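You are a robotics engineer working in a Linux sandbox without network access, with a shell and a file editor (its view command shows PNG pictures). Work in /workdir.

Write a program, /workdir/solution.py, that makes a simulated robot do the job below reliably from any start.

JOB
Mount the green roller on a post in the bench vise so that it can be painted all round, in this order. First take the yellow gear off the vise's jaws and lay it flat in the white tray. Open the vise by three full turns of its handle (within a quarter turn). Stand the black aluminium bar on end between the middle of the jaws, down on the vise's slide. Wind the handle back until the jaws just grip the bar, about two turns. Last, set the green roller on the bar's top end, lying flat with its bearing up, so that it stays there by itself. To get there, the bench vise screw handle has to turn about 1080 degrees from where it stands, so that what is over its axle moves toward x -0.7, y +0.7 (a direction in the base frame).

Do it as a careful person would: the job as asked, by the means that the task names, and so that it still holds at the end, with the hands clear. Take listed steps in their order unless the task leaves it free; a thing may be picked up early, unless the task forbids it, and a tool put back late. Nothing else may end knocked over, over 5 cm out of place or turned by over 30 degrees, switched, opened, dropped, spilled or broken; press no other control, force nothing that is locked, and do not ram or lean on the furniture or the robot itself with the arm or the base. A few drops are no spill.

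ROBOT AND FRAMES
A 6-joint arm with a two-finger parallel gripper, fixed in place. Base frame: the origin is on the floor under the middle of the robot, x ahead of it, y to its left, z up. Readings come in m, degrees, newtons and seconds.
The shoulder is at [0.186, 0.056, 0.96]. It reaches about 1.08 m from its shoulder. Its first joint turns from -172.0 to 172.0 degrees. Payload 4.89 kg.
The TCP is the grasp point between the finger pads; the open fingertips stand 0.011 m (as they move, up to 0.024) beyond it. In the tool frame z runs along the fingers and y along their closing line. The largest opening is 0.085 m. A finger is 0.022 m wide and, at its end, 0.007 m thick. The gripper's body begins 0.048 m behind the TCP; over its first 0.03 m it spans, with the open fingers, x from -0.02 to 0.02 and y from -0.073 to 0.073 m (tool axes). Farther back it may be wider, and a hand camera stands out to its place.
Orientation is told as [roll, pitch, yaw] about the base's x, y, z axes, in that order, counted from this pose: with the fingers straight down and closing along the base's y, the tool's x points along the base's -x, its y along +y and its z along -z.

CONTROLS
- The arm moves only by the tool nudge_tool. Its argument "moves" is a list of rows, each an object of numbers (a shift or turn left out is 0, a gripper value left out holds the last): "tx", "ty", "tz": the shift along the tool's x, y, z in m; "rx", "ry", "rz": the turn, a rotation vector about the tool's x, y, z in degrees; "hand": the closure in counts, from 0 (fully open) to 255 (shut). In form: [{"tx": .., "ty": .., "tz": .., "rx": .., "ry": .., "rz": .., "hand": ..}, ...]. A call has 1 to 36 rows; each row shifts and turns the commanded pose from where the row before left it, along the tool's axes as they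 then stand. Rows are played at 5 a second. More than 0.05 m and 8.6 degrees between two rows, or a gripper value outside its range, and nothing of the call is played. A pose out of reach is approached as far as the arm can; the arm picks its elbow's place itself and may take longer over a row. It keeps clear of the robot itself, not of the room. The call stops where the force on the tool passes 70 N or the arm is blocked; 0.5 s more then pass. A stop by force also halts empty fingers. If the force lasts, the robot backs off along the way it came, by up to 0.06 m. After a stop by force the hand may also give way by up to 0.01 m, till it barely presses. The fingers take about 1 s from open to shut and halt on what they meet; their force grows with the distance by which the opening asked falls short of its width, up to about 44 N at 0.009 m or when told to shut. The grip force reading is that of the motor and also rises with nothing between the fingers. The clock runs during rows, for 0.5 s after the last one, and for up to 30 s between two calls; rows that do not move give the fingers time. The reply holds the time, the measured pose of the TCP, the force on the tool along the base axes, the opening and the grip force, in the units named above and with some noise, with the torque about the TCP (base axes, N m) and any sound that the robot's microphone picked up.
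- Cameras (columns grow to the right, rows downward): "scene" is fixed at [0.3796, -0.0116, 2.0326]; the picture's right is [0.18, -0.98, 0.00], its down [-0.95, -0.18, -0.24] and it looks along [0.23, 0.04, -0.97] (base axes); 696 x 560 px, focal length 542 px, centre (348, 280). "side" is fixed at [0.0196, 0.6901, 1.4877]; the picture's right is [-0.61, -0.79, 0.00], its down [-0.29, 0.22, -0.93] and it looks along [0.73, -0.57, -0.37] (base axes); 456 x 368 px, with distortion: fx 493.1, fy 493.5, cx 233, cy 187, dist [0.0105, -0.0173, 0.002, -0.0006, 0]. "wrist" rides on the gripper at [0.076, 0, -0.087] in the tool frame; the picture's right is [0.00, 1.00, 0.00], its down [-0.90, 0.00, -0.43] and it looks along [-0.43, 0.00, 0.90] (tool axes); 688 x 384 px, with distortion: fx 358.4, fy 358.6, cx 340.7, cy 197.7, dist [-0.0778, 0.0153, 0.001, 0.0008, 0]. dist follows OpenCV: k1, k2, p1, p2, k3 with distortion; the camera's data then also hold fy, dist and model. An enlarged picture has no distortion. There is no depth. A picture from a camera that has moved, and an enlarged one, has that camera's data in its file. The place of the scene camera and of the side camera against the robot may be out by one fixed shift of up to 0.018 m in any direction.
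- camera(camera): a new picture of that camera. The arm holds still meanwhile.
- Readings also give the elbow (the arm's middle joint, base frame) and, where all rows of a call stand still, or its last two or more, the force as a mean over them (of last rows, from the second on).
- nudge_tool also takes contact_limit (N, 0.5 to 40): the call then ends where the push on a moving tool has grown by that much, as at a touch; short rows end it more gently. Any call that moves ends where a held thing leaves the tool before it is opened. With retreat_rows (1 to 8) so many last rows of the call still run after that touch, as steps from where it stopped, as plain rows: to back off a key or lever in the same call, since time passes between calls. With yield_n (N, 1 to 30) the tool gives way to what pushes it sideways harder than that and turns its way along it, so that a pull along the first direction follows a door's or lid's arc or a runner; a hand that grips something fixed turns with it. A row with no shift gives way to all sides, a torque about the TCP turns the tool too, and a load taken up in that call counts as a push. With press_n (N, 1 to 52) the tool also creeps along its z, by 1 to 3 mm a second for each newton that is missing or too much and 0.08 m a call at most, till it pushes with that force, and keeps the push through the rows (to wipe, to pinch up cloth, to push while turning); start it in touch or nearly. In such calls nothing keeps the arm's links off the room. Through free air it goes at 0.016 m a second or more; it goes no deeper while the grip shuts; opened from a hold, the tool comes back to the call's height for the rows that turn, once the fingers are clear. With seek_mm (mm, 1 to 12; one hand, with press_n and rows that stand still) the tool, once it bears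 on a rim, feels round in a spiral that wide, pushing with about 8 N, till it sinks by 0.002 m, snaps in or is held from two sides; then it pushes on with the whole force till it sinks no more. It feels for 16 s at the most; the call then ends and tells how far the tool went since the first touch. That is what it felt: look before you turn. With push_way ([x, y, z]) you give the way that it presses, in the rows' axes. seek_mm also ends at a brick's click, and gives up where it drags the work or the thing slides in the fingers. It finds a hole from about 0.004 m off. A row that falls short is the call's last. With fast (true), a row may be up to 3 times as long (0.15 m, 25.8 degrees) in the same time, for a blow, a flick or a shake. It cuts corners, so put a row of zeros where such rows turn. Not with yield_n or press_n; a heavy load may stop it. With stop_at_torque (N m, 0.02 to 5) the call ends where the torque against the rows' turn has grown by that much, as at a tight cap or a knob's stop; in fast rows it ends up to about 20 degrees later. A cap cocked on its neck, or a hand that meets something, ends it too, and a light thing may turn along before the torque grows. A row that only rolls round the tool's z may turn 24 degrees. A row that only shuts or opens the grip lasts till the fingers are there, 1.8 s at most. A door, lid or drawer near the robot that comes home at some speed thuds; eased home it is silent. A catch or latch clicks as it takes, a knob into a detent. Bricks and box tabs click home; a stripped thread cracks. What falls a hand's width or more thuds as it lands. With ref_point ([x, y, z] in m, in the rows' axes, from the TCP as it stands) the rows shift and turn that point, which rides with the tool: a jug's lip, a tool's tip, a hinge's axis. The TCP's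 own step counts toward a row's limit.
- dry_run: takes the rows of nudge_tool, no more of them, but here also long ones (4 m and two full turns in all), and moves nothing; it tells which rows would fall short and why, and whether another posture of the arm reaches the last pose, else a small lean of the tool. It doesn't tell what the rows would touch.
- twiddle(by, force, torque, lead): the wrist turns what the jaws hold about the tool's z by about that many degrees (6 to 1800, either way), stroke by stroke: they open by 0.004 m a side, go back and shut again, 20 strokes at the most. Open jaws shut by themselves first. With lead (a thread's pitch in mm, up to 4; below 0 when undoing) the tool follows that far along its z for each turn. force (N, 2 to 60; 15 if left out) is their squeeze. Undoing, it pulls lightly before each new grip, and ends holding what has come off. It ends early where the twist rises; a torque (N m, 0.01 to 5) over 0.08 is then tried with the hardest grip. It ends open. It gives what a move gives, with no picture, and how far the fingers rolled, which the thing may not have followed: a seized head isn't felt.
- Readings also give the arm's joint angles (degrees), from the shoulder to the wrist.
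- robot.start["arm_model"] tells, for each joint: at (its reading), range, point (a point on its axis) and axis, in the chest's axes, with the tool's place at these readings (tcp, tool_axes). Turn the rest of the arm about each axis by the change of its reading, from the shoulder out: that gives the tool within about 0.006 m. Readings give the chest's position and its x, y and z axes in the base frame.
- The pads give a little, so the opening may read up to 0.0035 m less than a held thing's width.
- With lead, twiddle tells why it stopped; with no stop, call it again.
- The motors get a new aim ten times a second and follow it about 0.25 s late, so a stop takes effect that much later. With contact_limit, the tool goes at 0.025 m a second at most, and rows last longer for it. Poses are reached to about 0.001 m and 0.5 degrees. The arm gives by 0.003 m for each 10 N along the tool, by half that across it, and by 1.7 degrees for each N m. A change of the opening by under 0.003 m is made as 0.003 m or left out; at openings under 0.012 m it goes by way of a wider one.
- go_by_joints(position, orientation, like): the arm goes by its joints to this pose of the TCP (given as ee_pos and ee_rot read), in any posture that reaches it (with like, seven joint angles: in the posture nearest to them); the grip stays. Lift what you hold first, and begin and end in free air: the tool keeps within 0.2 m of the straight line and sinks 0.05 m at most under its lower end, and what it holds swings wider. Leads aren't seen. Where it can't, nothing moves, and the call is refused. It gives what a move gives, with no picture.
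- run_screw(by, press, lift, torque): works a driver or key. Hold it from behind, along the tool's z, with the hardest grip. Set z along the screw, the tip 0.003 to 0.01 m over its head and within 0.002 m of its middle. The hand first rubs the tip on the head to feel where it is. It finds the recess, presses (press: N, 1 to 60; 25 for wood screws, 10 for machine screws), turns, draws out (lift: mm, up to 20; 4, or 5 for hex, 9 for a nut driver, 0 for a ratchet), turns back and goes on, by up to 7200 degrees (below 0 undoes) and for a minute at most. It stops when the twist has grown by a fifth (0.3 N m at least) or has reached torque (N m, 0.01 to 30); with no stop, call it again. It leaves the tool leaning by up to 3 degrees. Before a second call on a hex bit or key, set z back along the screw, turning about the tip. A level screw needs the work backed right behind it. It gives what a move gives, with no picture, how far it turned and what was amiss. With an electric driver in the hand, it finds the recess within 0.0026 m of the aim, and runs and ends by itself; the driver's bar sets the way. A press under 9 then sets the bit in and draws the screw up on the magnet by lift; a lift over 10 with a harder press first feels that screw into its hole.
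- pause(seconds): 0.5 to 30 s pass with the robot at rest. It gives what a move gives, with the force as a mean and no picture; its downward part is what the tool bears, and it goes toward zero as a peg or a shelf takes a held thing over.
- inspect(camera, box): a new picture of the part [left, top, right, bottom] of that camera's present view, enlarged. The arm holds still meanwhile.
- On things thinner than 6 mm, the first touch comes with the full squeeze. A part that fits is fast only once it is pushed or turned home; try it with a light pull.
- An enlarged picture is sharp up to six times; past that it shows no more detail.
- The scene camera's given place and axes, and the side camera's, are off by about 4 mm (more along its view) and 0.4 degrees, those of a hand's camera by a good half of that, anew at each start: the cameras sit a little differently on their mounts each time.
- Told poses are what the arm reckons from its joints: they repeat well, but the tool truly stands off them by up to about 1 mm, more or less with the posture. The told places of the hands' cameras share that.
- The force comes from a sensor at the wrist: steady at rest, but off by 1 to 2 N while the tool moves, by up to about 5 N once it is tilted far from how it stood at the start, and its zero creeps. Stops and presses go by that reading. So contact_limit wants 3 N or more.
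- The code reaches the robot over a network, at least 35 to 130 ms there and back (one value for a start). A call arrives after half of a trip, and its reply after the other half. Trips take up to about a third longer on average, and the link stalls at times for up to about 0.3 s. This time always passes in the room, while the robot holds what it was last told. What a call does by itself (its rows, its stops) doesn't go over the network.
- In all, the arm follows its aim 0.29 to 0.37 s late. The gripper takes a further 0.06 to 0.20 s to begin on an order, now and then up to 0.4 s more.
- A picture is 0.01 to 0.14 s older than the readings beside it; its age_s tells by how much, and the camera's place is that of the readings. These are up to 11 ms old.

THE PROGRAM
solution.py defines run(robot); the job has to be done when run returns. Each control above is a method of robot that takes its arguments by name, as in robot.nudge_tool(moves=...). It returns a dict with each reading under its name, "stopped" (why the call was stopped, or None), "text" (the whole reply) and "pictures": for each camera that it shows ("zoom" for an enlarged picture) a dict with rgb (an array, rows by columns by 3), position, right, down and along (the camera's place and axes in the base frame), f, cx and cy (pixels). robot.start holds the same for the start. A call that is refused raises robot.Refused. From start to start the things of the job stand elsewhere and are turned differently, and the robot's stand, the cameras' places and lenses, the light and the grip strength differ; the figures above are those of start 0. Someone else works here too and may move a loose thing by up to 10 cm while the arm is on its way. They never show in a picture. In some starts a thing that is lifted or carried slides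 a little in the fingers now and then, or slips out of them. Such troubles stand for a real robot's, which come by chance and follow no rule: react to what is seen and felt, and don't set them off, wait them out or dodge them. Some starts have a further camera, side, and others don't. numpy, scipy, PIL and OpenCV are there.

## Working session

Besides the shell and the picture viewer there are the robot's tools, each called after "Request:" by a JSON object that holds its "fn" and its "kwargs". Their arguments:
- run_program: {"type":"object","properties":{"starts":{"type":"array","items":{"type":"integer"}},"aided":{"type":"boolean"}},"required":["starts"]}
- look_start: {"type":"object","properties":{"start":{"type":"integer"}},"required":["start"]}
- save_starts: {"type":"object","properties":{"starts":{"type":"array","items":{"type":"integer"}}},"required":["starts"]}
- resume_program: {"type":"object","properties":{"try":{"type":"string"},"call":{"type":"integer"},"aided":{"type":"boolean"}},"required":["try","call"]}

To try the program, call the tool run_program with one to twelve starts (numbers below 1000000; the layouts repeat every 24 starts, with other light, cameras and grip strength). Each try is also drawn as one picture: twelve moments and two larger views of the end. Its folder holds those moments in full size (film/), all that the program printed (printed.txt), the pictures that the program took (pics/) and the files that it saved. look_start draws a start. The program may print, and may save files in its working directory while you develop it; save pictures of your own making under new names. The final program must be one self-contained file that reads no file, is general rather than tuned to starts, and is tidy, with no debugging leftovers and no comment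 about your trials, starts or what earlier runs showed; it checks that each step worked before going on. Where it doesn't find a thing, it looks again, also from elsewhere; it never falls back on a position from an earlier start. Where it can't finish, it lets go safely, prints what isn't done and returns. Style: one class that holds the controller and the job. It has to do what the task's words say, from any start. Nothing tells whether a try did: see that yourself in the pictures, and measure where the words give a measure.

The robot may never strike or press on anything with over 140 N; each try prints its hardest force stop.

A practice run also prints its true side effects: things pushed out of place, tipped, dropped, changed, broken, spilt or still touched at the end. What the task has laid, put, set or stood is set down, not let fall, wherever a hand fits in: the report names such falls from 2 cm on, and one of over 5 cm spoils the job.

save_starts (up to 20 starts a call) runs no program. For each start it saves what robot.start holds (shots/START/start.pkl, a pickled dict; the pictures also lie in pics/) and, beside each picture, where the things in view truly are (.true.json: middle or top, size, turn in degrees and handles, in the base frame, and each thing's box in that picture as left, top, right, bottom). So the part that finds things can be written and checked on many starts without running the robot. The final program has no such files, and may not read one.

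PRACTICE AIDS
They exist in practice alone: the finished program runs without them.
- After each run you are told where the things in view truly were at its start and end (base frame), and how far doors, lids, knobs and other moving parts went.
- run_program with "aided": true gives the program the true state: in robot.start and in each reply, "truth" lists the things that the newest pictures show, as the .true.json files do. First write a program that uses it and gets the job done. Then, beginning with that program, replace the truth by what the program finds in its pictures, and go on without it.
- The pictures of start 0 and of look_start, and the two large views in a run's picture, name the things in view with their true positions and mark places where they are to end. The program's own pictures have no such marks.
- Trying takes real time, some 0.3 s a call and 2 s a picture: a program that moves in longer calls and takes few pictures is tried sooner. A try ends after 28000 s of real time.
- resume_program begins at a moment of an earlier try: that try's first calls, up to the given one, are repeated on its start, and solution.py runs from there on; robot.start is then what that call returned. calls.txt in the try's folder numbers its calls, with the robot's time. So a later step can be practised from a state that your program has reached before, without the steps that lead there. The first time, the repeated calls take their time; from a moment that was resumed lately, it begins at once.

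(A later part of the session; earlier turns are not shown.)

```bash
cd /workdir && cat build.sh && wc -l src/*.py && cat src/a_head.py src/b_geom.py src/c_motion.py
```

```text
#!/bin/bash
cd /workdir; cat src/a_head.py src/b_geom.py src/c_motion.py src/d_plan.py src/e_see.py src/f_job.py > solution.py
[ "$1" = dev ] && cat dev/logwrap.py >> solution.py
python3 -c "import ast;ast.parse(open('/workdir/solution.py').read())"
   83 src/a_head.py
  271 src/b_geom.py
   90 src/c_motion.py
  201 src/d_plan.py
  280 src/e_see.py
  325 src/f_job.py
 1250 total
"""Mount the green roller on a post in the bench vise.

Poses are 4 x 4 matrices in the vise frame: its origin lies on the floor under the
middle of the fixed jaw's face, x runs along the screw toward the handle, y toward
the back of the bench and z up.  Lengths are in m and angles in degrees.
"""
import itertools

import cv2
import numpy as np
from scipy.ndimage import map_coordinates
from scipy.optimize import least_squares
from scipy.spatial.transform import Rotation


class ViseJob:
    """The controller and the job."""

    # The arm.
    UPPER_ARM, FOREARM, SIDE_STEP, WRIST, TOOL = 0.425, 0.392, 0.134, 0.100, 0.242
    JOINTS = [0, 1, 3, 4, 5, 6]
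    JOINT_LOW = np.array([-160.0, -25.0, 9.0, -60.0, 14.0, -171.0])
    JOINT_HIGH = np.array([160.0, 105.0, 152.0, 265.0, 160.0, 171.0])
    FINGERS_DOWN = np.diag([-1.0, 1.0, -1.0, 1.0])
    FULL_OPENING = 0.085
    CAMERA_AT, CAMERA_AIM = np.array([0.076, 0.0, -0.087]), np.array([-0.431, 0.0, 0.902])

    # The vise and the things.
    BENCH_Z, SLIDE_Z, AXLE_Z, JAW_Z = 0.885, 0.965, 0.970, 1.042
    PITCH, PLATE = 0.004, 0.0055
    HANDLE_X, FINGER_LAG = 0.071, 12.0
    HANDLE_LENGTH, HANDLE_RADIUS, CRANK_RADIUS = 0.140, 0.0045, 0.090
    BAR_LENGTH, BAR_WIDTH = 0.120, 0.020
    GEAR_RADIUS, GEAR_DISC, GEAR_HEIGHT, HUB_RADIUS = 0.026, 0.008, 0.018, 0.009
    ROLLER_RADIUS, ROLLER_HEIGHT, BEARING_RADIUS, BEARING_TOP = 0.025, 0.016, 0.011, 0.0225
    TRAY_HALF, TRAY_HEIGHT, TRAY_FLOOR = np.array([0.065, 0.055]), 0.040, 0.004
    GOOD_FIT = {"vise": 0.42, "tray": 0.58, "gear": 0.5, "roller": 0.5, "bar": 0.38}
    WIDTH = {"gear": 2 * HUB_RADIUS, "bar": BAR_WIDTH, "roller": 2 * ROLLER_RADIUS}

    # What stands fixed round the vise, as (name, lowest corner, highest corner).
    FIXTURES = [
        ("bench", (-1.10, -0.056, 0.0), (0.055, 0.70, BENCH_Z)),
        ("vise", (-0.125, -0.055, BENCH_Z), (0.023, 0.055, 0.925)),
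        ("vise", (-0.138, -0.030, 0.920), (-0.018, 0.030, 0.983)),
        ("vise", (-0.080, -0.030, 0.970), (-0.025, 0.030, 1.036)),
        ("vise", (-0.040, -0.030, 1.010), (0.0, 0.030, JAW_Z)),
        ("vise", (-0.0055, -0.045, 1.017), (0.0, 0.045, JAW_Z)),
        ("printer", (-0.396, 0.079, BENCH_Z), (-0.070, 0.55, 0.927)),
        ("printer", (-0.309, 0.074, 0.920), (-0.291, 0.10, 0.938)),
        ("printer", (-0.189, 0.074, 0.920), (-0.171, 0.10, 0.938)),
        ("printer", (-0.352, 0.096, 0.920), (-0.122, 0.38, 0.970)),
        ("printer", (-0.490, 0.230, BENCH_Z), (0.010, 0.45, 1.36)),
        ("printer", (-1.00, 0.085, BENCH_Z), (-0.541, 0.55, 1.48)),
        ("printer", (-0.550, 0.100, 1.33), (-0.470, 0.55, 1.42)),
        ("chair", (-0.75, -0.57, 0.0), (-0.31, -0.42, 0.96)),
        ("chair", (-0.75, -0.50, 0.0), (-0.28, 0.0, 0.58)),
        ("floor", (0.05, -0.15, 0.0), (0.80, 0.70, 0.68)),
        ("wall", (-1.50, -1.50, 0.0), (-1.08, 0.70, 2.5)),
        ("wall", (-1.50, 0.60, 0.0), (1.50, 0.90, 2.5)),
    ]
    # The parts that the screw moves, with x counted from the moving jaw's face.
    SLIDING_PARTS = [
        ("vise", (-0.2175, -0.017, 0.929), (0.020, 0.017, SLIDE_Z)),
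        ("vise", (0.0, -0.045, 1.017), (0.0055, 0.045, JAW_Z)),
        ("vise", (0.0, -0.030, 1.005), (0.042, 0.030, JAW_Z)),
        ("vise", (0.016, -0.030, 0.918), (0.058, 0.030, 1.010)),
        ("vise", (0.050, -0.022, 0.948), (0.084, 0.022, 0.992)),
    ]

    def __init__(self, robot):
        self.robot = robot
        self.reading = robot.start
        self.shoulder = np.add(robot.start["chest position"], robot.start["arm_model"]["point"][0])
        self.vise = np.eye(4)       # the vise frame in the base frame
        self.first_gap = 0.016      # between the jaws, before the handle is turned
        self.handle_angle = 0.0     # from hanging down, rising as the vise opens
        self.things = {}            # name: pose of the middle of its underside (bar: of its middle)
        self.held = None            # (name, its pose in the tool frame)
        self.post = None            # the middle of the bar's top end, once it stands
        self.vantages = []          # where the tool has stood for a look
        self.mounts = {"wrist": np.eye(4), "scene": np.eye(4)}      # corrections of the cameras' told poses
        self.random = np.random.default_rng(0)

    # ------------------------------------------------------------------ geometry

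    @staticmethod
    def turn(axis, degrees):
        """Turns about x (0), y (1) or z (2); an array of angles gives a stack of poses."""
        angle = np.radians(degrees)
        pose = np.tile(np.eye(4), np.shape(angle) + (1, 1))
        i, j = (axis + 1) % 3, (axis + 2) % 3
        pose[..., i, i] = pose[..., j, j] = np.cos(angle)
        pose[..., j, i] = np.sin(angle)
        pose[..., i, j] = -np.sin(angle)
        return pose

    @staticmethod
    def shift(x=0.0, y=0.0, z=0.0):
        """A shift; arrays give a stack of poses."""
        step = np.stack(np.broadcast_arrays(x, y, z), -1)
        pose = np.tile(np.eye(4), step.shape[:-1] + (1, 1))
        pose[..., :3, 3] = step
        return pose

    def motion(self, move, spin):
        """Poses from shifts and rotation vectors."""
        pose = self.shift(*np.moveaxis(move, -1, 0))
        pose[..., :3, :3] = Rotation.from_rotvec(spin, degrees=True).as_matrix()
        return pose

    @staticmethod
    def apply(pose, points):
        return np.asarray(points) @ np.swapaxes(pose[..., :3, :3], -1, -2) + pose[..., None, :3, 3]

    @staticmethod
    def grid(*ranges):
        """All combinations of values from the ranges, as one array for each range."""
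        return np.array(list(itertools.product(*ranges)), float).T

    @staticmethod
    def wrap(degrees, period=360.0):
        return (degrees + period / 2) % period - period / 2

    @staticmethod
    def yaw(pose, axis=0):
        return np.degrees(np.arctan2(pose[..., 1, axis], pose[..., 0, axis]))

    @staticmethod
    def difference(a, b):
        """The shift and the rotation vector that lead from pose a to pose b, in a's axes."""
        step = np.linalg.inv(a) @ b
        return step[..., :3, 3], Rotation.from_matrix(step[..., :3, :3]).as_rotvec(degrees=True)

    def attitude(self, heading, tilt):
        """Level fingers that lean from straight down toward the camera's side, which faces `heading`."""
        return self.turn(2, np.add(heading, 180.0)) @ self.turn(1, tilt) @ self.FINGERS_DOWN

    def line(self, corners, step=0.02, turn_step=6.0):
        """Poses along straight lines through the corners, without the first."""
        poses = []
        for a, b in zip(corners, corners[1:]):
            move, spin = self.difference(a, b)
            count = int(max(np.linalg.norm(move) / step, np.linalg.norm(spin) / turn_step)) + 1
            share = np.linspace(0, 1, count + 1)[1:, None]
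            poses.extend(a @ self.motion(share * move, share * spin))
        return np.array(poses)

    # ---------------------------------------------------------------- kinematics

    @property
    def tool_in_base(self):
        roll, pitch, yaw = self.reading["ee_rot"]
        return (self.shift(*self.reading["ee_pos"]) @ self.turn(2, yaw) @ self.turn(1, pitch)
                @ self.turn(0, roll) @ self.FINGERS_DOWN)

    @property
    def tool(self):
        return np.linalg.inv(self.vise) @ self.tool_in_base

    @property
    def joints(self):
        return np.array(self.reading["joint angles"], float)[self.JOINTS]

    @property
    def arm_base(self):
        return np.linalg.inv(self.vise) @ self.shift(*self.shoulder)

    def links(self, joints):
        """The frames of upper arm, forearm, first and second wrist link, and of the tool."""
        q = np.moveaxis(np.asarray(joints, float), -1, 0)
        upper = self.arm_base @ self.turn(2, q[0]) @ self.turn(1, q[1])
        fore = upper @ self.shift(z=self.UPPER_ARM) @ self.turn(1, q[2])
        wrist = fore @ self.shift(y=self.SIDE_STEP, z=self.FOREARM) @ self.turn(1, -q[3])
        hand = wrist @ self.shift(self.WRIST) @ self.turn(0, 90 - q[4])
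        tool = hand @ self.shift(z=-self.TOOL) @ self.turn(2, -q[5]) @ self.FINGERS_DOWN
        return upper, fore, wrist, hand, tool

    def solve_joints(self, poses):
        """Joint angles (elbow up) for tool poses, and whether each can be reached."""
        tool = np.linalg.inv(self.arm_base) @ poses
        x, y = np.moveaxis(tool[..., :2, 3] - self.TOOL * tool[..., :2, 2], -1, 0)
        side = np.arcsin(np.minimum(self.SIDE_STEP / np.hypot(x, y), 1))
        swing = self.wrap(np.degrees(np.arctan2(y, x) - side))
        hand = self.turn(2, -swing) @ tool @ self.FINGERS_DOWN @ self.shift(z=self.TOOL)
        pitch = np.degrees(np.arctan2(hand[..., 0, 2], hand[..., 2, 2]))
        bend = np.degrees(np.arcsin(np.clip(hand[..., 1, 2], -1, 1)))
        roll = -self.yaw(self.turn(0, bend) @ self.turn(1, -pitch) @ hand)
        ahead = hand[..., 0, 3] - self.WRIST * np.cos(np.radians(pitch))
        up = hand[..., 2, 3] + self.WRIST * np.sin(np.radians(pitch))
        a, b = self.UPPER_ARM, self.FOREARM
        elbow = np.arccos(np.clip((ahead ** 2 + up ** 2 - a * a - b * b) / (2 * a * b), -1, 1))
        lean = np.degrees(np.arctan2(ahead, up) - np.arctan2(b * np.sin(elbow), a + b * np.cos(elbow)))
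        elbow = np.degrees(elbow)
        q = np.stack([swing, lean, elbow, (lean + elbow - pitch + 76) % 360 - 76, bend + 90, roll], -1)
        return q, ((q > self.JOINT_LOW) & (q < self.JOINT_HIGH)).all(-1) & (self.off_mast(q) > 0)

    def off_mast(self, joints):
        """How far the first joint may swing before the arm meets the mast on its stand, or the mast's head."""
        swing, lean, elbow = np.moveaxis(joints[..., :3], -1, 0)
        wrist = self.UPPER_ARM * np.cos(np.radians(lean)) + self.FOREARM * np.cos(np.radians(lean + elbow))
        least = np.maximum(np.interp(lean, (25, 30, 40, 45, 50, 60), (-107, -110, -114, -119, -127, -148)),
                           np.interp(wrist, (0.49, 0.53, 0.62), (-150, -85, -65)))
        return np.minimum(swing - least, np.interp(lean, (-20, -10, 20), (75, 87, 124)) - swing)

    def strain(self, joints):
        """A cost that rises as joints near their limits."""
        spare = np.concatenate([joints - self.JOINT_LOW, self.JOINT_HIGH - joints, self.off_mast(joints)[..., None]], -1)
        return 2 * np.exp(-spare.clip(0) / 6).sum(-1)

    # ---------------------------------------------------------------- collisions

    def gap_at(self, handle_angle):
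        return self.first_gap + self.PITCH * handle_angle / 360

    @property
    def jaw_gap(self):
        return self.gap_at(self.handle_angle)

    @staticmethod
    def beads(rods):
        """Rows of (x, y, z, radius) that fill rods given as (end, end, radius)."""
        rows = []
        for a, b, radius in rods:
            count = int(np.linalg.norm(np.subtract(b, a)) / max(1.2 * radius, 0.006)) + 2
            rows.append(np.c_[np.linspace(a, b, count), np.full(count, radius)])
        return np.vstack(rows)

    @staticmethod
    def fingertip(opening):
        """How far the fingertips stand beyond the TCP."""
        return 0.024 - 0.013 * ((opening - 0.009) / 0.076) ** 2

    def hand_beads(self, opening):
        """The fingers, their links, the body and the camera, in the tool frame."""
        y, tip = opening / 2, self.fingertip(opening)
        knuckle = (0.056 + min(0.007, 0.16 * opening), -0.064 - 0.3 * opening)
        rods = [((x, y + 0.0035, tip - 0.0035), (x, y + 0.0035, tip - 0.034), 0.0035)
                for x in (-0.0075, 0, 0.0075)]
        for s in (-1, 1):
            rods += [((0.0045 * s, y + 0.0095, tip - 0.010), (0.0045 * s, y + 0.0095, tip - 0.036), 0.0035),
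                     ((0.008 * s, y + 0.008, tip - 0.046), (0.008 * s, y + 0.022, tip - 0.054), 0.0075),
                     ((0.007 * s, y + 0.022, tip - 0.054), (0.007 * s, *knuckle), 0.008),
                     ((0.013 * s, y + 0.007, tip - 0.044), (0.013 * s, 0.013, -0.080), 0.007)]
        rods += [((0, *knuckle), (0, 0.030, -0.095), 0.012), ((0, 0.012, -0.064), (0, 0.024, -0.085), 0.017)]
        finger = self.beads(rods)
        body = self.beads([((0, 0, -0.125), (0, 0, -0.20), 0.046),
                           ((-0.048, -0.022, -0.089), (-0.048, 0.022, -0.089), 0.011),
                           ((-0.045, -0.020, -0.113), (-0.045, 0.020, -0.113), 0.016),
                           ((0.081, -0.005, -0.100), (0.081, 0.005, -0.100), 0.024)])
        return np.vstack([finger, finger * (1, -1, 1, 1), body])

    def thing_beads(self, name):
        if name == "bar":
            end = self.BAR_LENGTH / 2 - 0.005
            return self.beads([((-end, y, z), (end, y, z), 0.006)
                               for y in (-0.005, 0.005) for z in (-0.005, 0.005)])
        radius, half = {"gear": (self.GEAR_RADIUS, self.GEAR_DISC / 2),
                        "roller": (self.ROLLER_RADIUS, self.ROLLER_HEIGHT / 2)}[name]
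        ring = self.apply(self.turn(2, np.arange(0, 360, 20)), [(radius - half, 0, half)])[:, 0]
        return np.c_[np.vstack([ring, (0, 0, half)]), np.full(len(ring) + 1, half)]

    def arm_beads(self, frames):
        """The beads of each arm link for the frames that `links` gives, with room to spare."""
        side = self.SIDE_STEP
        shapes = [[((0, side, 0.1), (0, side, self.UPPER_ARM), 0.072)],
                  [((0, side, 0), (0, 0, 0), 0.075), ((0, 0.007, 0), (0, 0.007, self.FOREARM), 0.058)],
                  [((0, -side - 0.01, 0), (0, 0, 0), 0.06), ((-0.02, 0, 0), (self.WRIST, 0, 0), 0.06)],
                  [((0, 0, 0.02), (0, 0, -0.06), 0.058)]]
        return [self.place(frame, self.beads(rods)) for frame, rods in zip(frames, shapes)]

    def place(self, poses, beads):
        points = self.apply(poses, beads[:, :3])
        return np.concatenate([points, np.broadcast_to(beads[:, 3:], points.shape[:-1] + (1,))], -1)

    def obstacles(self, skip=()):
        """Boxes as (pose, lowest corner, highest corner)."""
        boxes = [(name, np.eye(4), low, high) for name, low, high in self.FIXTURES]
        boxes += [(name, self.shift(self.jaw_gap), low, high) for name, low, high in self.SLIDING_PARTS]
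        handle = self.shift(self.jaw_gap + self.HANDLE_X, 0, self.AXLE_Z) @ self.turn(0, self.handle_angle)
        boxes.append(("handle", handle, (-0.008, -0.008, -self.HANDLE_LENGTH - 0.005), (0.008, 0.008, 0.025)))
        for name, pose in self.things.items():
            if name == "tray":
                (x, y), top, wall = self.TRAY_HALF, self.TRAY_HEIGHT, 0.004
                boxes += [(name, pose @ self.turn(2, angle), (a - wall, -b, 0), (a, b, top))
                          for angle, a, b in ((0, x, y), (90, y, x), (180, x, y), (270, y, x))]
            elif name == "bar":
                half = np.array([self.BAR_LENGTH, self.BAR_WIDTH, self.BAR_WIDTH]) / 2
                boxes.append((name, pose, -half, half))
            else:
                radius, top = {"gear": (self.GEAR_RADIUS, self.GEAR_HEIGHT),
                               "roller": (self.ROLLER_RADIUS, self.BEARING_TOP)}[name]
                boxes += [(name, pose @ self.turn(2, angle), (-radius, -0.6 * radius, 0), (radius, 0.6 * radius, top))
                          for angle in (0, 60, 120)]
        return [box[1:] for box in boxes if box[0] not in skip]

    def overhangs(self, beads, skip):
        """For each obstacle, how far the beads' middles lie outside it along each of its axes, and its top."""
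        points = np.ascontiguousarray(beads.reshape(-1, 4)[:, :3].T, np.float32)
        for pose, low, high in self.obstacles(skip):
            axes, half = pose[:3, :3], np.subtract(high, low) / 2
            middle = np.add(low, high) / 2 + pose[:3, 3] @ axes
            outside = np.float32(axes.T) @ points
            outside -= np.float32(middle[:, None])
            np.abs(outside, out=outside)
            outside -= np.float32(half[:, None])
            yield np.maximum(outside, 0, out=outside), axes, axes[2] @ middle + np.abs(axes[2]) @ half

    def distance(self, beads, skip=()):
        """How far each set of beads stays from the obstacles."""
        squares = np.inf
        for outside, _, _ in self.overhangs(beads, skip):
            squares = np.minimum(squares, np.einsum("ij,ij->j", outside, outside))
        return (np.sqrt(squares).reshape(beads.shape[:-1]) - beads[..., 3]).min(-1)

    def rise_needed(self, beads, skip=()):
        """How far each set of beads must be raised to pass over what lies below or just beside it."""
        heights, radii = beads.reshape(-1, 4)[:, 2:].T
        ground = np.zeros(len(heights))
        for outside, axes, top in self.overhangs(beads, skip):
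            aside = np.linalg.norm(outside[np.abs(axes[2]) < 0.1], axis=0)
            ground[(aside < radii + 0.007) & (ground < top)] = top
        return (ground + radii - heights).reshape(beads.shape[:-1]).max(-1)

    def clearance(self, joints, opening, held=None, skip=()):
        """How far arm, hand and load stay from the room and from the robot's own body."""
        frames = self.links(joints)
        hand = self.hand_beads(opening)
        if held:
            hand = np.vstack([hand, self.place(held[1], self.thing_beads(held[0]))])
            skip = (*skip, held[0])
        arm = self.arm_beads(frames)
        room = self.distance(np.concatenate([*arm, self.place(frames[-1], hand)], -2), skip)
        ball = self.place(frames[-1], np.array([(0, 0, -0.045, 0.085), (0.07, 0, -0.10, 0.035)]))
        column = self.place(self.arm_base + 0 * frames[0], self.beads([((0, 0, 0), (0, 0, -0.3), 0.12)]))
        body = np.concatenate([arm[0], arm[1], column], -2)
        apart = np.linalg.norm(ball[..., :, None, :3] - body[..., None, :, :3], axis=-1)
        own = (apart - ball[..., :, None, 3] - body[..., None, :, 3]).min((-1, -2))
        return np.minimum(room, own + 0.02)

    def room_at(self, poses, opening, held=None, skip=()):
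        """The clearance at tool poses; -1 where they are out of reach."""
        joints, reached = self.solve_joints(poses)
        room = np.full(reached.shape, -1.0)
        if reached.any():
            room[reached] = self.clearance(joints[reached], opening, held, skip)
        return room

    def room_along(self, poses, opening, held=None, skip=()):
        """The least clearance along a path; -1 if the arm cannot follow it smoothly."""
        joints, reached = self.solve_joints(poses)
        if not reached.all() or (len(poses) > 1 and np.abs(np.diff(joints, axis=0)).max() > 30):
            return -1.0
        return self.clearance(joints, opening, held, skip).min()

    # -------------------------------------------------------------------- motion

    @property
    def opening(self):
        return float(np.clip(self.reading["finger_gap"], 0, self.FULL_OPENING))

    def play(self, poses, **options):
        """Lead the tool through the poses; gives the reason if it was stopped."""
        for first in range(0, len(poses), 36):
            part = np.concatenate([[self.tool], poses[first:first + 36]])
            steps = np.hstack(self.difference(part[:-1], part[1:]))
            rows = [dict(zip(("tx", "ty", "tz", "rx", "ry", "rz"), map(float, step))) for step in steps]
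            self.reading = self.robot.nudge_tool(moves=rows, **options)
            if self.reading["stopped"]:
                return self.reading["stopped"]
            move, spin = self.difference(self.tool, part[-1])
            if np.linalg.norm(move) > 0.006 or np.linalg.norm(spin) > 2.5:
                return "the arm fell short"
        return None

    def move(self, *corners, step=0.02, **options):
        return self.play(self.line([self.tool, *corners], step), **options)

    def set_hand(self, opening):
        counts = int(round(255 * (1 - np.clip(opening / self.FULL_OPENING, 0, 1))))
        self.reading = self.robot.nudge_tool(moves=[{"hand": counts}, {"hand": counts}])

    def force(self):
        """The force on the resting tool."""
        self.reading = self.robot.pause(seconds=0.5)
        return self.vise[:3, :3].T @ self.reading["contact_force"]

    def joint_path(self, corners, step, turn_step):
        """Joint angles along straight lines in joint space, with short steps of the tool."""
        path = []
        for a, b in zip(corners, corners[1:]):
            poses = self.links(np.linspace(a, b, 21))[-1]
            move, spin = (np.linalg.norm(part, axis=1).max() for part in self.difference(poses[:-1], poses[1:]))
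            count = int(20 * max(move / step, spin / turn_step)) + 1
            path.extend(np.linspace(a, b, count + 1)[1:])

    def route(self, goal):
        """Corners in joint space that lead through free air to the goal, found by growing ways from both ends."""
        ends = np.array([self.joints, goal])
        tips = self.links(ends)[-1][:, :3, 3]
        spare = self.clearance(ends, self.opening, self.held) - 0.003
        least_swing = min(2.0, self.off_mast(ends).min() - 1)
        margin = 0.03

        def free(a, b):
            path = self.joint_path([a, b], 0.015, 6.0)
            away = np.linalg.norm(self.links(path)[-1][:, None, :3, 3] - tips, axis=-1)
            needed = np.minimum(margin, (spare + 0.15 * away).min(1))
            return (self.off_mast(path).min() > least_swing
                    and (self.clearance(path, self.opening, self.held) > needed).all())

        def shorten(corners):
            reach = next(k for k in range(len(corners) - 1, 0, -1) if k == 1 or free(corners[0], corners[k]))
            return [corners[0]] + (shorten(corners[reach:]) if reach < len(corners) - 1 else [corners[-1]])

        if free(*ends):
            return list(ends)
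        trees = [[ends[0]]], [[ends[1]]]
        for attempt in range(2000):
            margin = np.interp(attempt, (200, 800), (0.03, 0.01))
            own, other = trees[attempt % 2], trees[1 - attempt % 2]
            via = own[self.random.integers(len(own))][-1]
            via = via + self.random.uniform(0, 0.6) * (other[0][0] - via) - (0, self.random.uniform(0, 20), 0, 0, 0, 0)
            via = via + self.random.normal(0, self.random.uniform(0, min(40, attempt)), 6) * (0.5, 0.5, 1, 1, 1, 1)
            via = np.clip(via, self.JOINT_LOW, self.JOINT_HIGH)
            ways = [min(tree, key=lambda way: np.abs(way[-1] - via).sum()) for tree in trees]
            joined = [free(way[-1], via) for way in ways]
            if all(joined):
                return shorten(ways[0] + [via] + ways[1][::-1])
            for tree, way in itertools.compress(zip(trees, ways), joined):
                tree.append(way + [via])
        raise RuntimeError("found no free way for the arm")

    def travel(self, pose):
        """Go to the pose through free air."""
        goal, reached = self.solve_joints(pose)
        if not reached:
            raise RuntimeError("a pose is out of reach")
        for _ in range(3):
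            stopped = self.play(self.links(self.joint_path(self.route(goal), 0.04, 7.5))[-1])
            if not stopped:
                return
        raise RuntimeError(f"the arm did not get through ({stopped})")
```

```bash
cd /workdir && cat src/d_plan.py
```

```text
    # ------------------------------------------------------------ grips and ways

    def grip_opening(self, name, spare):
        return min(self.WIDTH[name] + 2 * spare, self.FULL_OPENING)

    def pinch(self, name, point, heading, tilt, roll=0.0):
        """Tool poses whose pads close round `point` with their lowest corner level with it."""
        tip, lean = self.fingertip(self.WIDTH[name]), np.radians(tilt)
        drop = tip * np.cos(lean) + 0.011 * np.abs(np.sin(lean))
        ahead = (tip - 0.005) * np.sin(lean) - 0.006 * np.clip(np.divide(tilt, 45), -1, 1) * np.cos(lean)
        return (self.shift(*np.moveaxis(point, -1, 0)) @ self.turn(2, heading) @ self.turn(0, roll)
                @ self.shift(-ahead, 0, drop) @ self.attitude(0, tilt))

    def viewpoint(self, pose, point, distance=0.23):
        """Tool poses, turned like `pose`, from which the hand's camera looks at the point."""
        ahead = self.CAMERA_AT + np.multiply.outer(distance, self.CAMERA_AIM)
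        return self.shift(*point) @ self.shift(*-pose[..., :3, 3].T) @ pose @ self.shift(*-ahead.T)

    def carry_path(self, start, end, held, spin):
        """A low way for a load between two tool poses, on which it turns by `spin` about the vertical.

        The load goes along a straight line as seen from above, and no higher than it must.
        """
        name, grip = held
        first, last = (start @ grip)[:3, 3], (end @ grip)[:3, 3]
        tip_over = self.difference(start, self.turn(2, -spin) @ end)[1]
        count = int(max(np.linalg.norm(last - first) / 0.02, (abs(spin) + np.linalg.norm(tip_over)) / 6)) + 3
        share = np.linspace(0, 1, count)[:, None]
        poses = np.tile(np.eye(4), (count, 1, 1))
        poses[:, :3, :3] = start[:3, :3] @ Rotation.from_rotvec(share * tip_over, degrees=True).as_matrix()
        poses = self.turn(2, share[:, 0] * spin) @ poses
        poses[:, :3, 3] = first + share * (last - first) - (poses @ grip)[:, :3, 3]
        beads = np.vstack([self.hand_beads(self.WIDTH[name]), self.place(grip, self.thing_beads(name))])
        height = poses[:, 2, 3] + self.rise_needed(self.place(poses, beads), (name,)) + 0.016
        steps = np.abs(np.arange(count) - np.arange(count)[:, None])
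        poses[:, 2, 3] = (height - 0.018 * np.maximum(steps - 1, 0)).max(1)
        return poses

    def way(self, start, end, held):
        """The carry path that turns the short way round if it can, else the long way, or None."""
        spin = self.wrap(self.yaw(end, 1) - self.yaw(start, 1))
        lift = self.shift(z=0.004)
        for spin in (spin, spin - np.copysign(360, spin))[:1 + (abs(spin) > 60)]:
            path = self.carry_path(start, end, held, spin)
            uprights = self.line([path[0], lift @ start], 0.008), self.line([path[-1], lift @ end], 0.008)
            if (self.room_along(path, self.WIDTH[held[0]], held) > 0.004
                    and min(self.room_along(part, self.WIDTH[held[0]], held) for part in uprights) > 0.0003):
                return path
        return None

    def rate(self, poses, name, spare):
        """The cost of standing at tool poses with the fingers round a thing: infinite if they cannot."""
        opening = self.grip_opening(name, spare)
        room = self.room_at(poses, opening, skip=(name, "bench"))
        fits = room > 0.001
        for lift, needed in ((0.0, 0.0), (0.015, 0.001), (0.035, 0.001)):
            fits[fits] = self.room_at(self.shift(z=lift) @ poses[fits], opening, skip=(name,)) > needed
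        cost = 4 * np.exp(-room.clip(0) / 0.004) + self.strain(self.solve_joints(poses)[0])
        return np.where(fits, cost, np.inf)

    def rate_grasps(self, poses, name):
        """The cost of grasps, with that of the look at the thing that goes before."""
        cost = self.rate(poses, name, 0.003)
        fits = np.isfinite(cost)
        views = self.viewpoint(poses[fits], self.things[name][:3, 3])
        fits[fits] = self.room_at(views, self.FULL_OPENING) > 0.010
        steepness = -(poses[:, 2, :3] @ self.CAMERA_AIM)
        return np.where(fits, cost + 3 * (1 - steepness), np.inf)

    def choose(self, name, costs, grasps, releases):
        """The cheapest grasp and release that have a way between them, or None."""
        wrist_travel = np.abs(self.solve_joints(grasps)[0] - self.solve_joints(releases)[0])[:, 3:].sum(1)
        for index in np.argsort(costs + wrist_travel / 120)[:min(150, np.isfinite(costs).sum())]:
            grasp, release = grasps[index], releases[index]
            if self.way(grasp, release, (name, np.linalg.inv(grasp) @ self.things[name])) is not None:
                return grasp, release
        return None

    def plan_disc(self, name):
        """How to take the gear or the roller so that it can be laid flat at one of its spots."""
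        spots, spot_costs = self.spots(name)
        lift = np.array([0, 0, self.GEAR_DISC + 0.001 if name == "gear" else 0.002])
        headings = np.arange(0, 360, 7.5)
        options = []
        for tilt in (-46, -41, -35, -28, -20, -10, 0, 10, 20, 28, 35, 41, 46, 51, 56, 61):
            grasps = self.pinch(name, self.things[name][:3, 3] + lift, headings, tilt)
            releases = self.pinch(name, spots[:, None] + lift, headings, tilt).reshape(-1, 4, 4)
            take = self.rate_grasps(grasps, name)
            leave = self.rate(releases, name, 0.004) + np.repeat(spot_costs, len(headings))
            i, j = np.array(list(itertools.product(np.argsort(take)[:24:3], np.argsort(leave)[:6]))).T
            options.append((take[i] + leave[j] + abs(tilt) / 60, grasps[i], releases[j]))
        return self.choose(name, *map(np.concatenate, zip(*options)))

    def spots(self, name):
        """Places for the roller on the post or for the gear in the tray, where those near a wall cost more."""
        if name == "roller":
            return self.post[None], np.zeros(1)
        free = self.TRAY_HALF - self.GEAR_RADIUS - 0.012
        shares = np.array(list(itertools.product((-1, -0.5, 0, 0.5, 1), repeat=2)))
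        spots = np.c_[shares * free, np.full(len(shares), self.TRAY_FLOOR)]
        return self.apply(self.things["tray"], spots), 1.5 * (shares ** 2).sum(1)

    def bar_grasps(self, offsets, tilts, heights, rolls=(0,)):
        """Grasps of the lying bar, the bar's pose for each with x toward its far end, and their costs."""
        bar = self.things["bar"]
        end, facing, offset, tilt, height, roll = np.array(list(itertools.product(
            (0, 180), (0, 180), offsets, tilts, heights, rolls))).T
        lying = self.shift(*bar[:3, 3]) @ self.turn(2, self.yaw(bar) + end)
        points = (lying @ self.shift(-offset, 0, height - self.BAR_WIDTH / 2))[:, :3, 3]
        poses = self.pinch("bar", points, self.yaw(lying) + facing, tilt, roll)
        return poses, lying, self.rate_grasps(poses, "bar") + 200 * height + np.abs(roll) / 8

    def standing_bar(self, heading):
        """The bar's pose on the slide, its x axis down and its z axis toward `heading`."""
        middle = self.shift(self.jaw_gap / 2, 0, self.SLIDE_Z + self.BAR_LENGTH / 2)
        return middle @ self.turn(2, heading) @ self.turn(1, 90)

    def plan_bar(self):
        """How to take the lying bar by one end so that it can be stood between the jaws."""
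        grasps, lying, take = self.bar_grasps((0.032, 0.042), np.arange(-50, 61, 10), (0.002, 0.006))
        options = []
        for heading, across in ((90, 0), (270, 0), (0, 2), (180, 2)):
            releases = self.standing_bar(heading) @ np.linalg.inv(lying) @ grasps
            options.append((take + self.rate(releases, "bar", 0.006) + across, grasps, releases))
        return self.choose("bar", *map(np.concatenate, zip(*options)))

    def plan_bar_shift(self):
        """How to draw the bar out to an open part of the bench, from where it can be stood up."""
        bar = self.things["bar"]
        grasps, _, take = self.bar_grasps((0.0, 0.025, 0.048), (-30, -15, 0, 15, 30, 45), (0.003, 0.008, 0.012),
                                          (-20, -13, -7, 0, 7, 13, 20))
        goals = [self.shift(x, y, bar[2, 3]) @ self.turn(2, self.yaw(bar) + spin)
                 for x in (-0.30, -0.34, -0.38) for y in (0.0, -0.015) for spin in (0, -25, 25, -50, 50, -75, 75)]
        effort = [np.linalg.norm(move) / 0.1 + abs(spin[2]) / 40
                  for move, spin in (self.difference(bar, goal) for goal in goals)]
        for index in np.argsort(effort):
            goal = goals[index]
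            if self.distance(self.place(goal, self.thing_beads("bar")), ("bar", "bench")) < 0.015:
                continue
            self.things["bar"] = goal
            useful = self.plan_bar() is not None
            self.things["bar"] = bar
            releases = goal @ np.linalg.inv(bar) @ grasps
            for best in np.argsort(take)[:min(40, np.isfinite(take).sum()) * useful]:
                track = self.shift(z=0.004) @ self.line([grasps[best], releases[best]], 0.008)
                if (self.room_along(track, self.WIDTH["bar"], ("bar", np.linalg.inv(grasps[best]) @ bar)) > 0.0005
                        and np.isfinite(self.rate(releases[best:best + 1], "bar", 0.004)[0])):
                    return grasps[best], releases[best]
        return None

    def goals(self, name):
        """The poses in which a thing is where the job wants it, and their costs."""
        if name == "bar":
            return self.standing_bar(np.array([90, 270, 0, 180])), np.array([0, 0, 2, 2])
        spots, costs = self.spots(name)
        spins = self.turn(2, np.arange(0, 360, 7.5))
        return (self.shift(*spots.T)[:, None] @ spins).reshape(-1, 4, 4), np.repeat(costs, len(spins))

    def parking_places(self, name):
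        """Poses on the open bench in which a thing can be laid aside, and their costs."""
        x, y, spin = self.grid(np.arange(-0.28, -0.50, -0.03), (-0.01, 0.01, 0.03), range(0, 360, 15))
        poses = self.shift(x, y, self.BENCH_Z + self.BAR_WIDTH / 2 * (name == "bar")) @ self.turn(2, spin)
        room = self.distance(self.place(poses, self.thing_beads(name)), (name, "bench"))
        return poses, np.where(room > 0.01, 10 * np.exp(-room.clip(0) / 0.02), np.inf)

    def plan_release(self, goals, costs):
        """The way that brings the load to the best of the goals, and the tool's pose there; or None."""
        name, grip = self.held
        releases = goals @ np.linalg.inv(grip)
        move, spin = (np.linalg.norm(part, axis=1) for part in self.difference(self.tool, releases))
        costs = costs + self.rate(releases, name, 0.004) + move / 0.1 + spin / 20
        for index in np.argsort(costs)[:min(60, np.isfinite(costs).sum())]:
            path = self.way(self.tool, releases[index], self.held)
            if path is not None:
                return path, releases[index]
        return None

    def crank_poses(self, style, angles, back=0.0):
        """Tool poses that put the shut fingertips just through the plane in which the handle turns.

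        The style is (heading, sway, tilt, roll); the sway keeps the wrist on a narrower round than the fingers.
        """
        heading, sway, tilt, roll = style
        across, down = np.sin(np.radians(angles)), np.cos(np.radians(angles))
        attitude = self.attitude(180 + heading - sway * across, tilt) @ self.turn(2, roll)
        crossing = self.shift(self.gap_at(angles) + self.HANDLE_X + back, self.CRANK_RADIUS * across,
                              self.AXLE_Z - self.CRANK_RADIUS * down)
        return crossing @ attitude @ self.shift(z=0.013 / np.abs(attitude[..., 0, 2]) - self.fingertip(0))

    def plan_crank(self):
        """The style, near to square on and far from the arm's limits, in which the fingers go round the axle."""
        styles = np.array(list(itertools.product(range(-48, 49, 8), (0, 10, 20), range(52, 109, 8), (0, 90, -90, 180))))
        angles, backs = np.r_[0:361:15, 720:1081:15], np.repeat((0.0, 0.04), 25)
        rings = self.crank_poses(styles.T[..., None], angles, backs)
        joints, reached = self.solve_joints(rings)
        cost = (np.hypot(styles[:, 0], styles[:, 2] - 76) / 20 + styles[:, 1] / 20 + np.abs(styles[:, 3]) / 300
                + self.strain(joints).max(1))
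        for index in np.argsort(np.where(reached.all(1), cost, np.inf))[:reached.all(1).sum()]:
            if self.room_along(rings[index], 0.0, skip=("handle",)) > 0.008:
                return styles[index]
        raise RuntimeError("the hand cannot go round the handle's axle")
```

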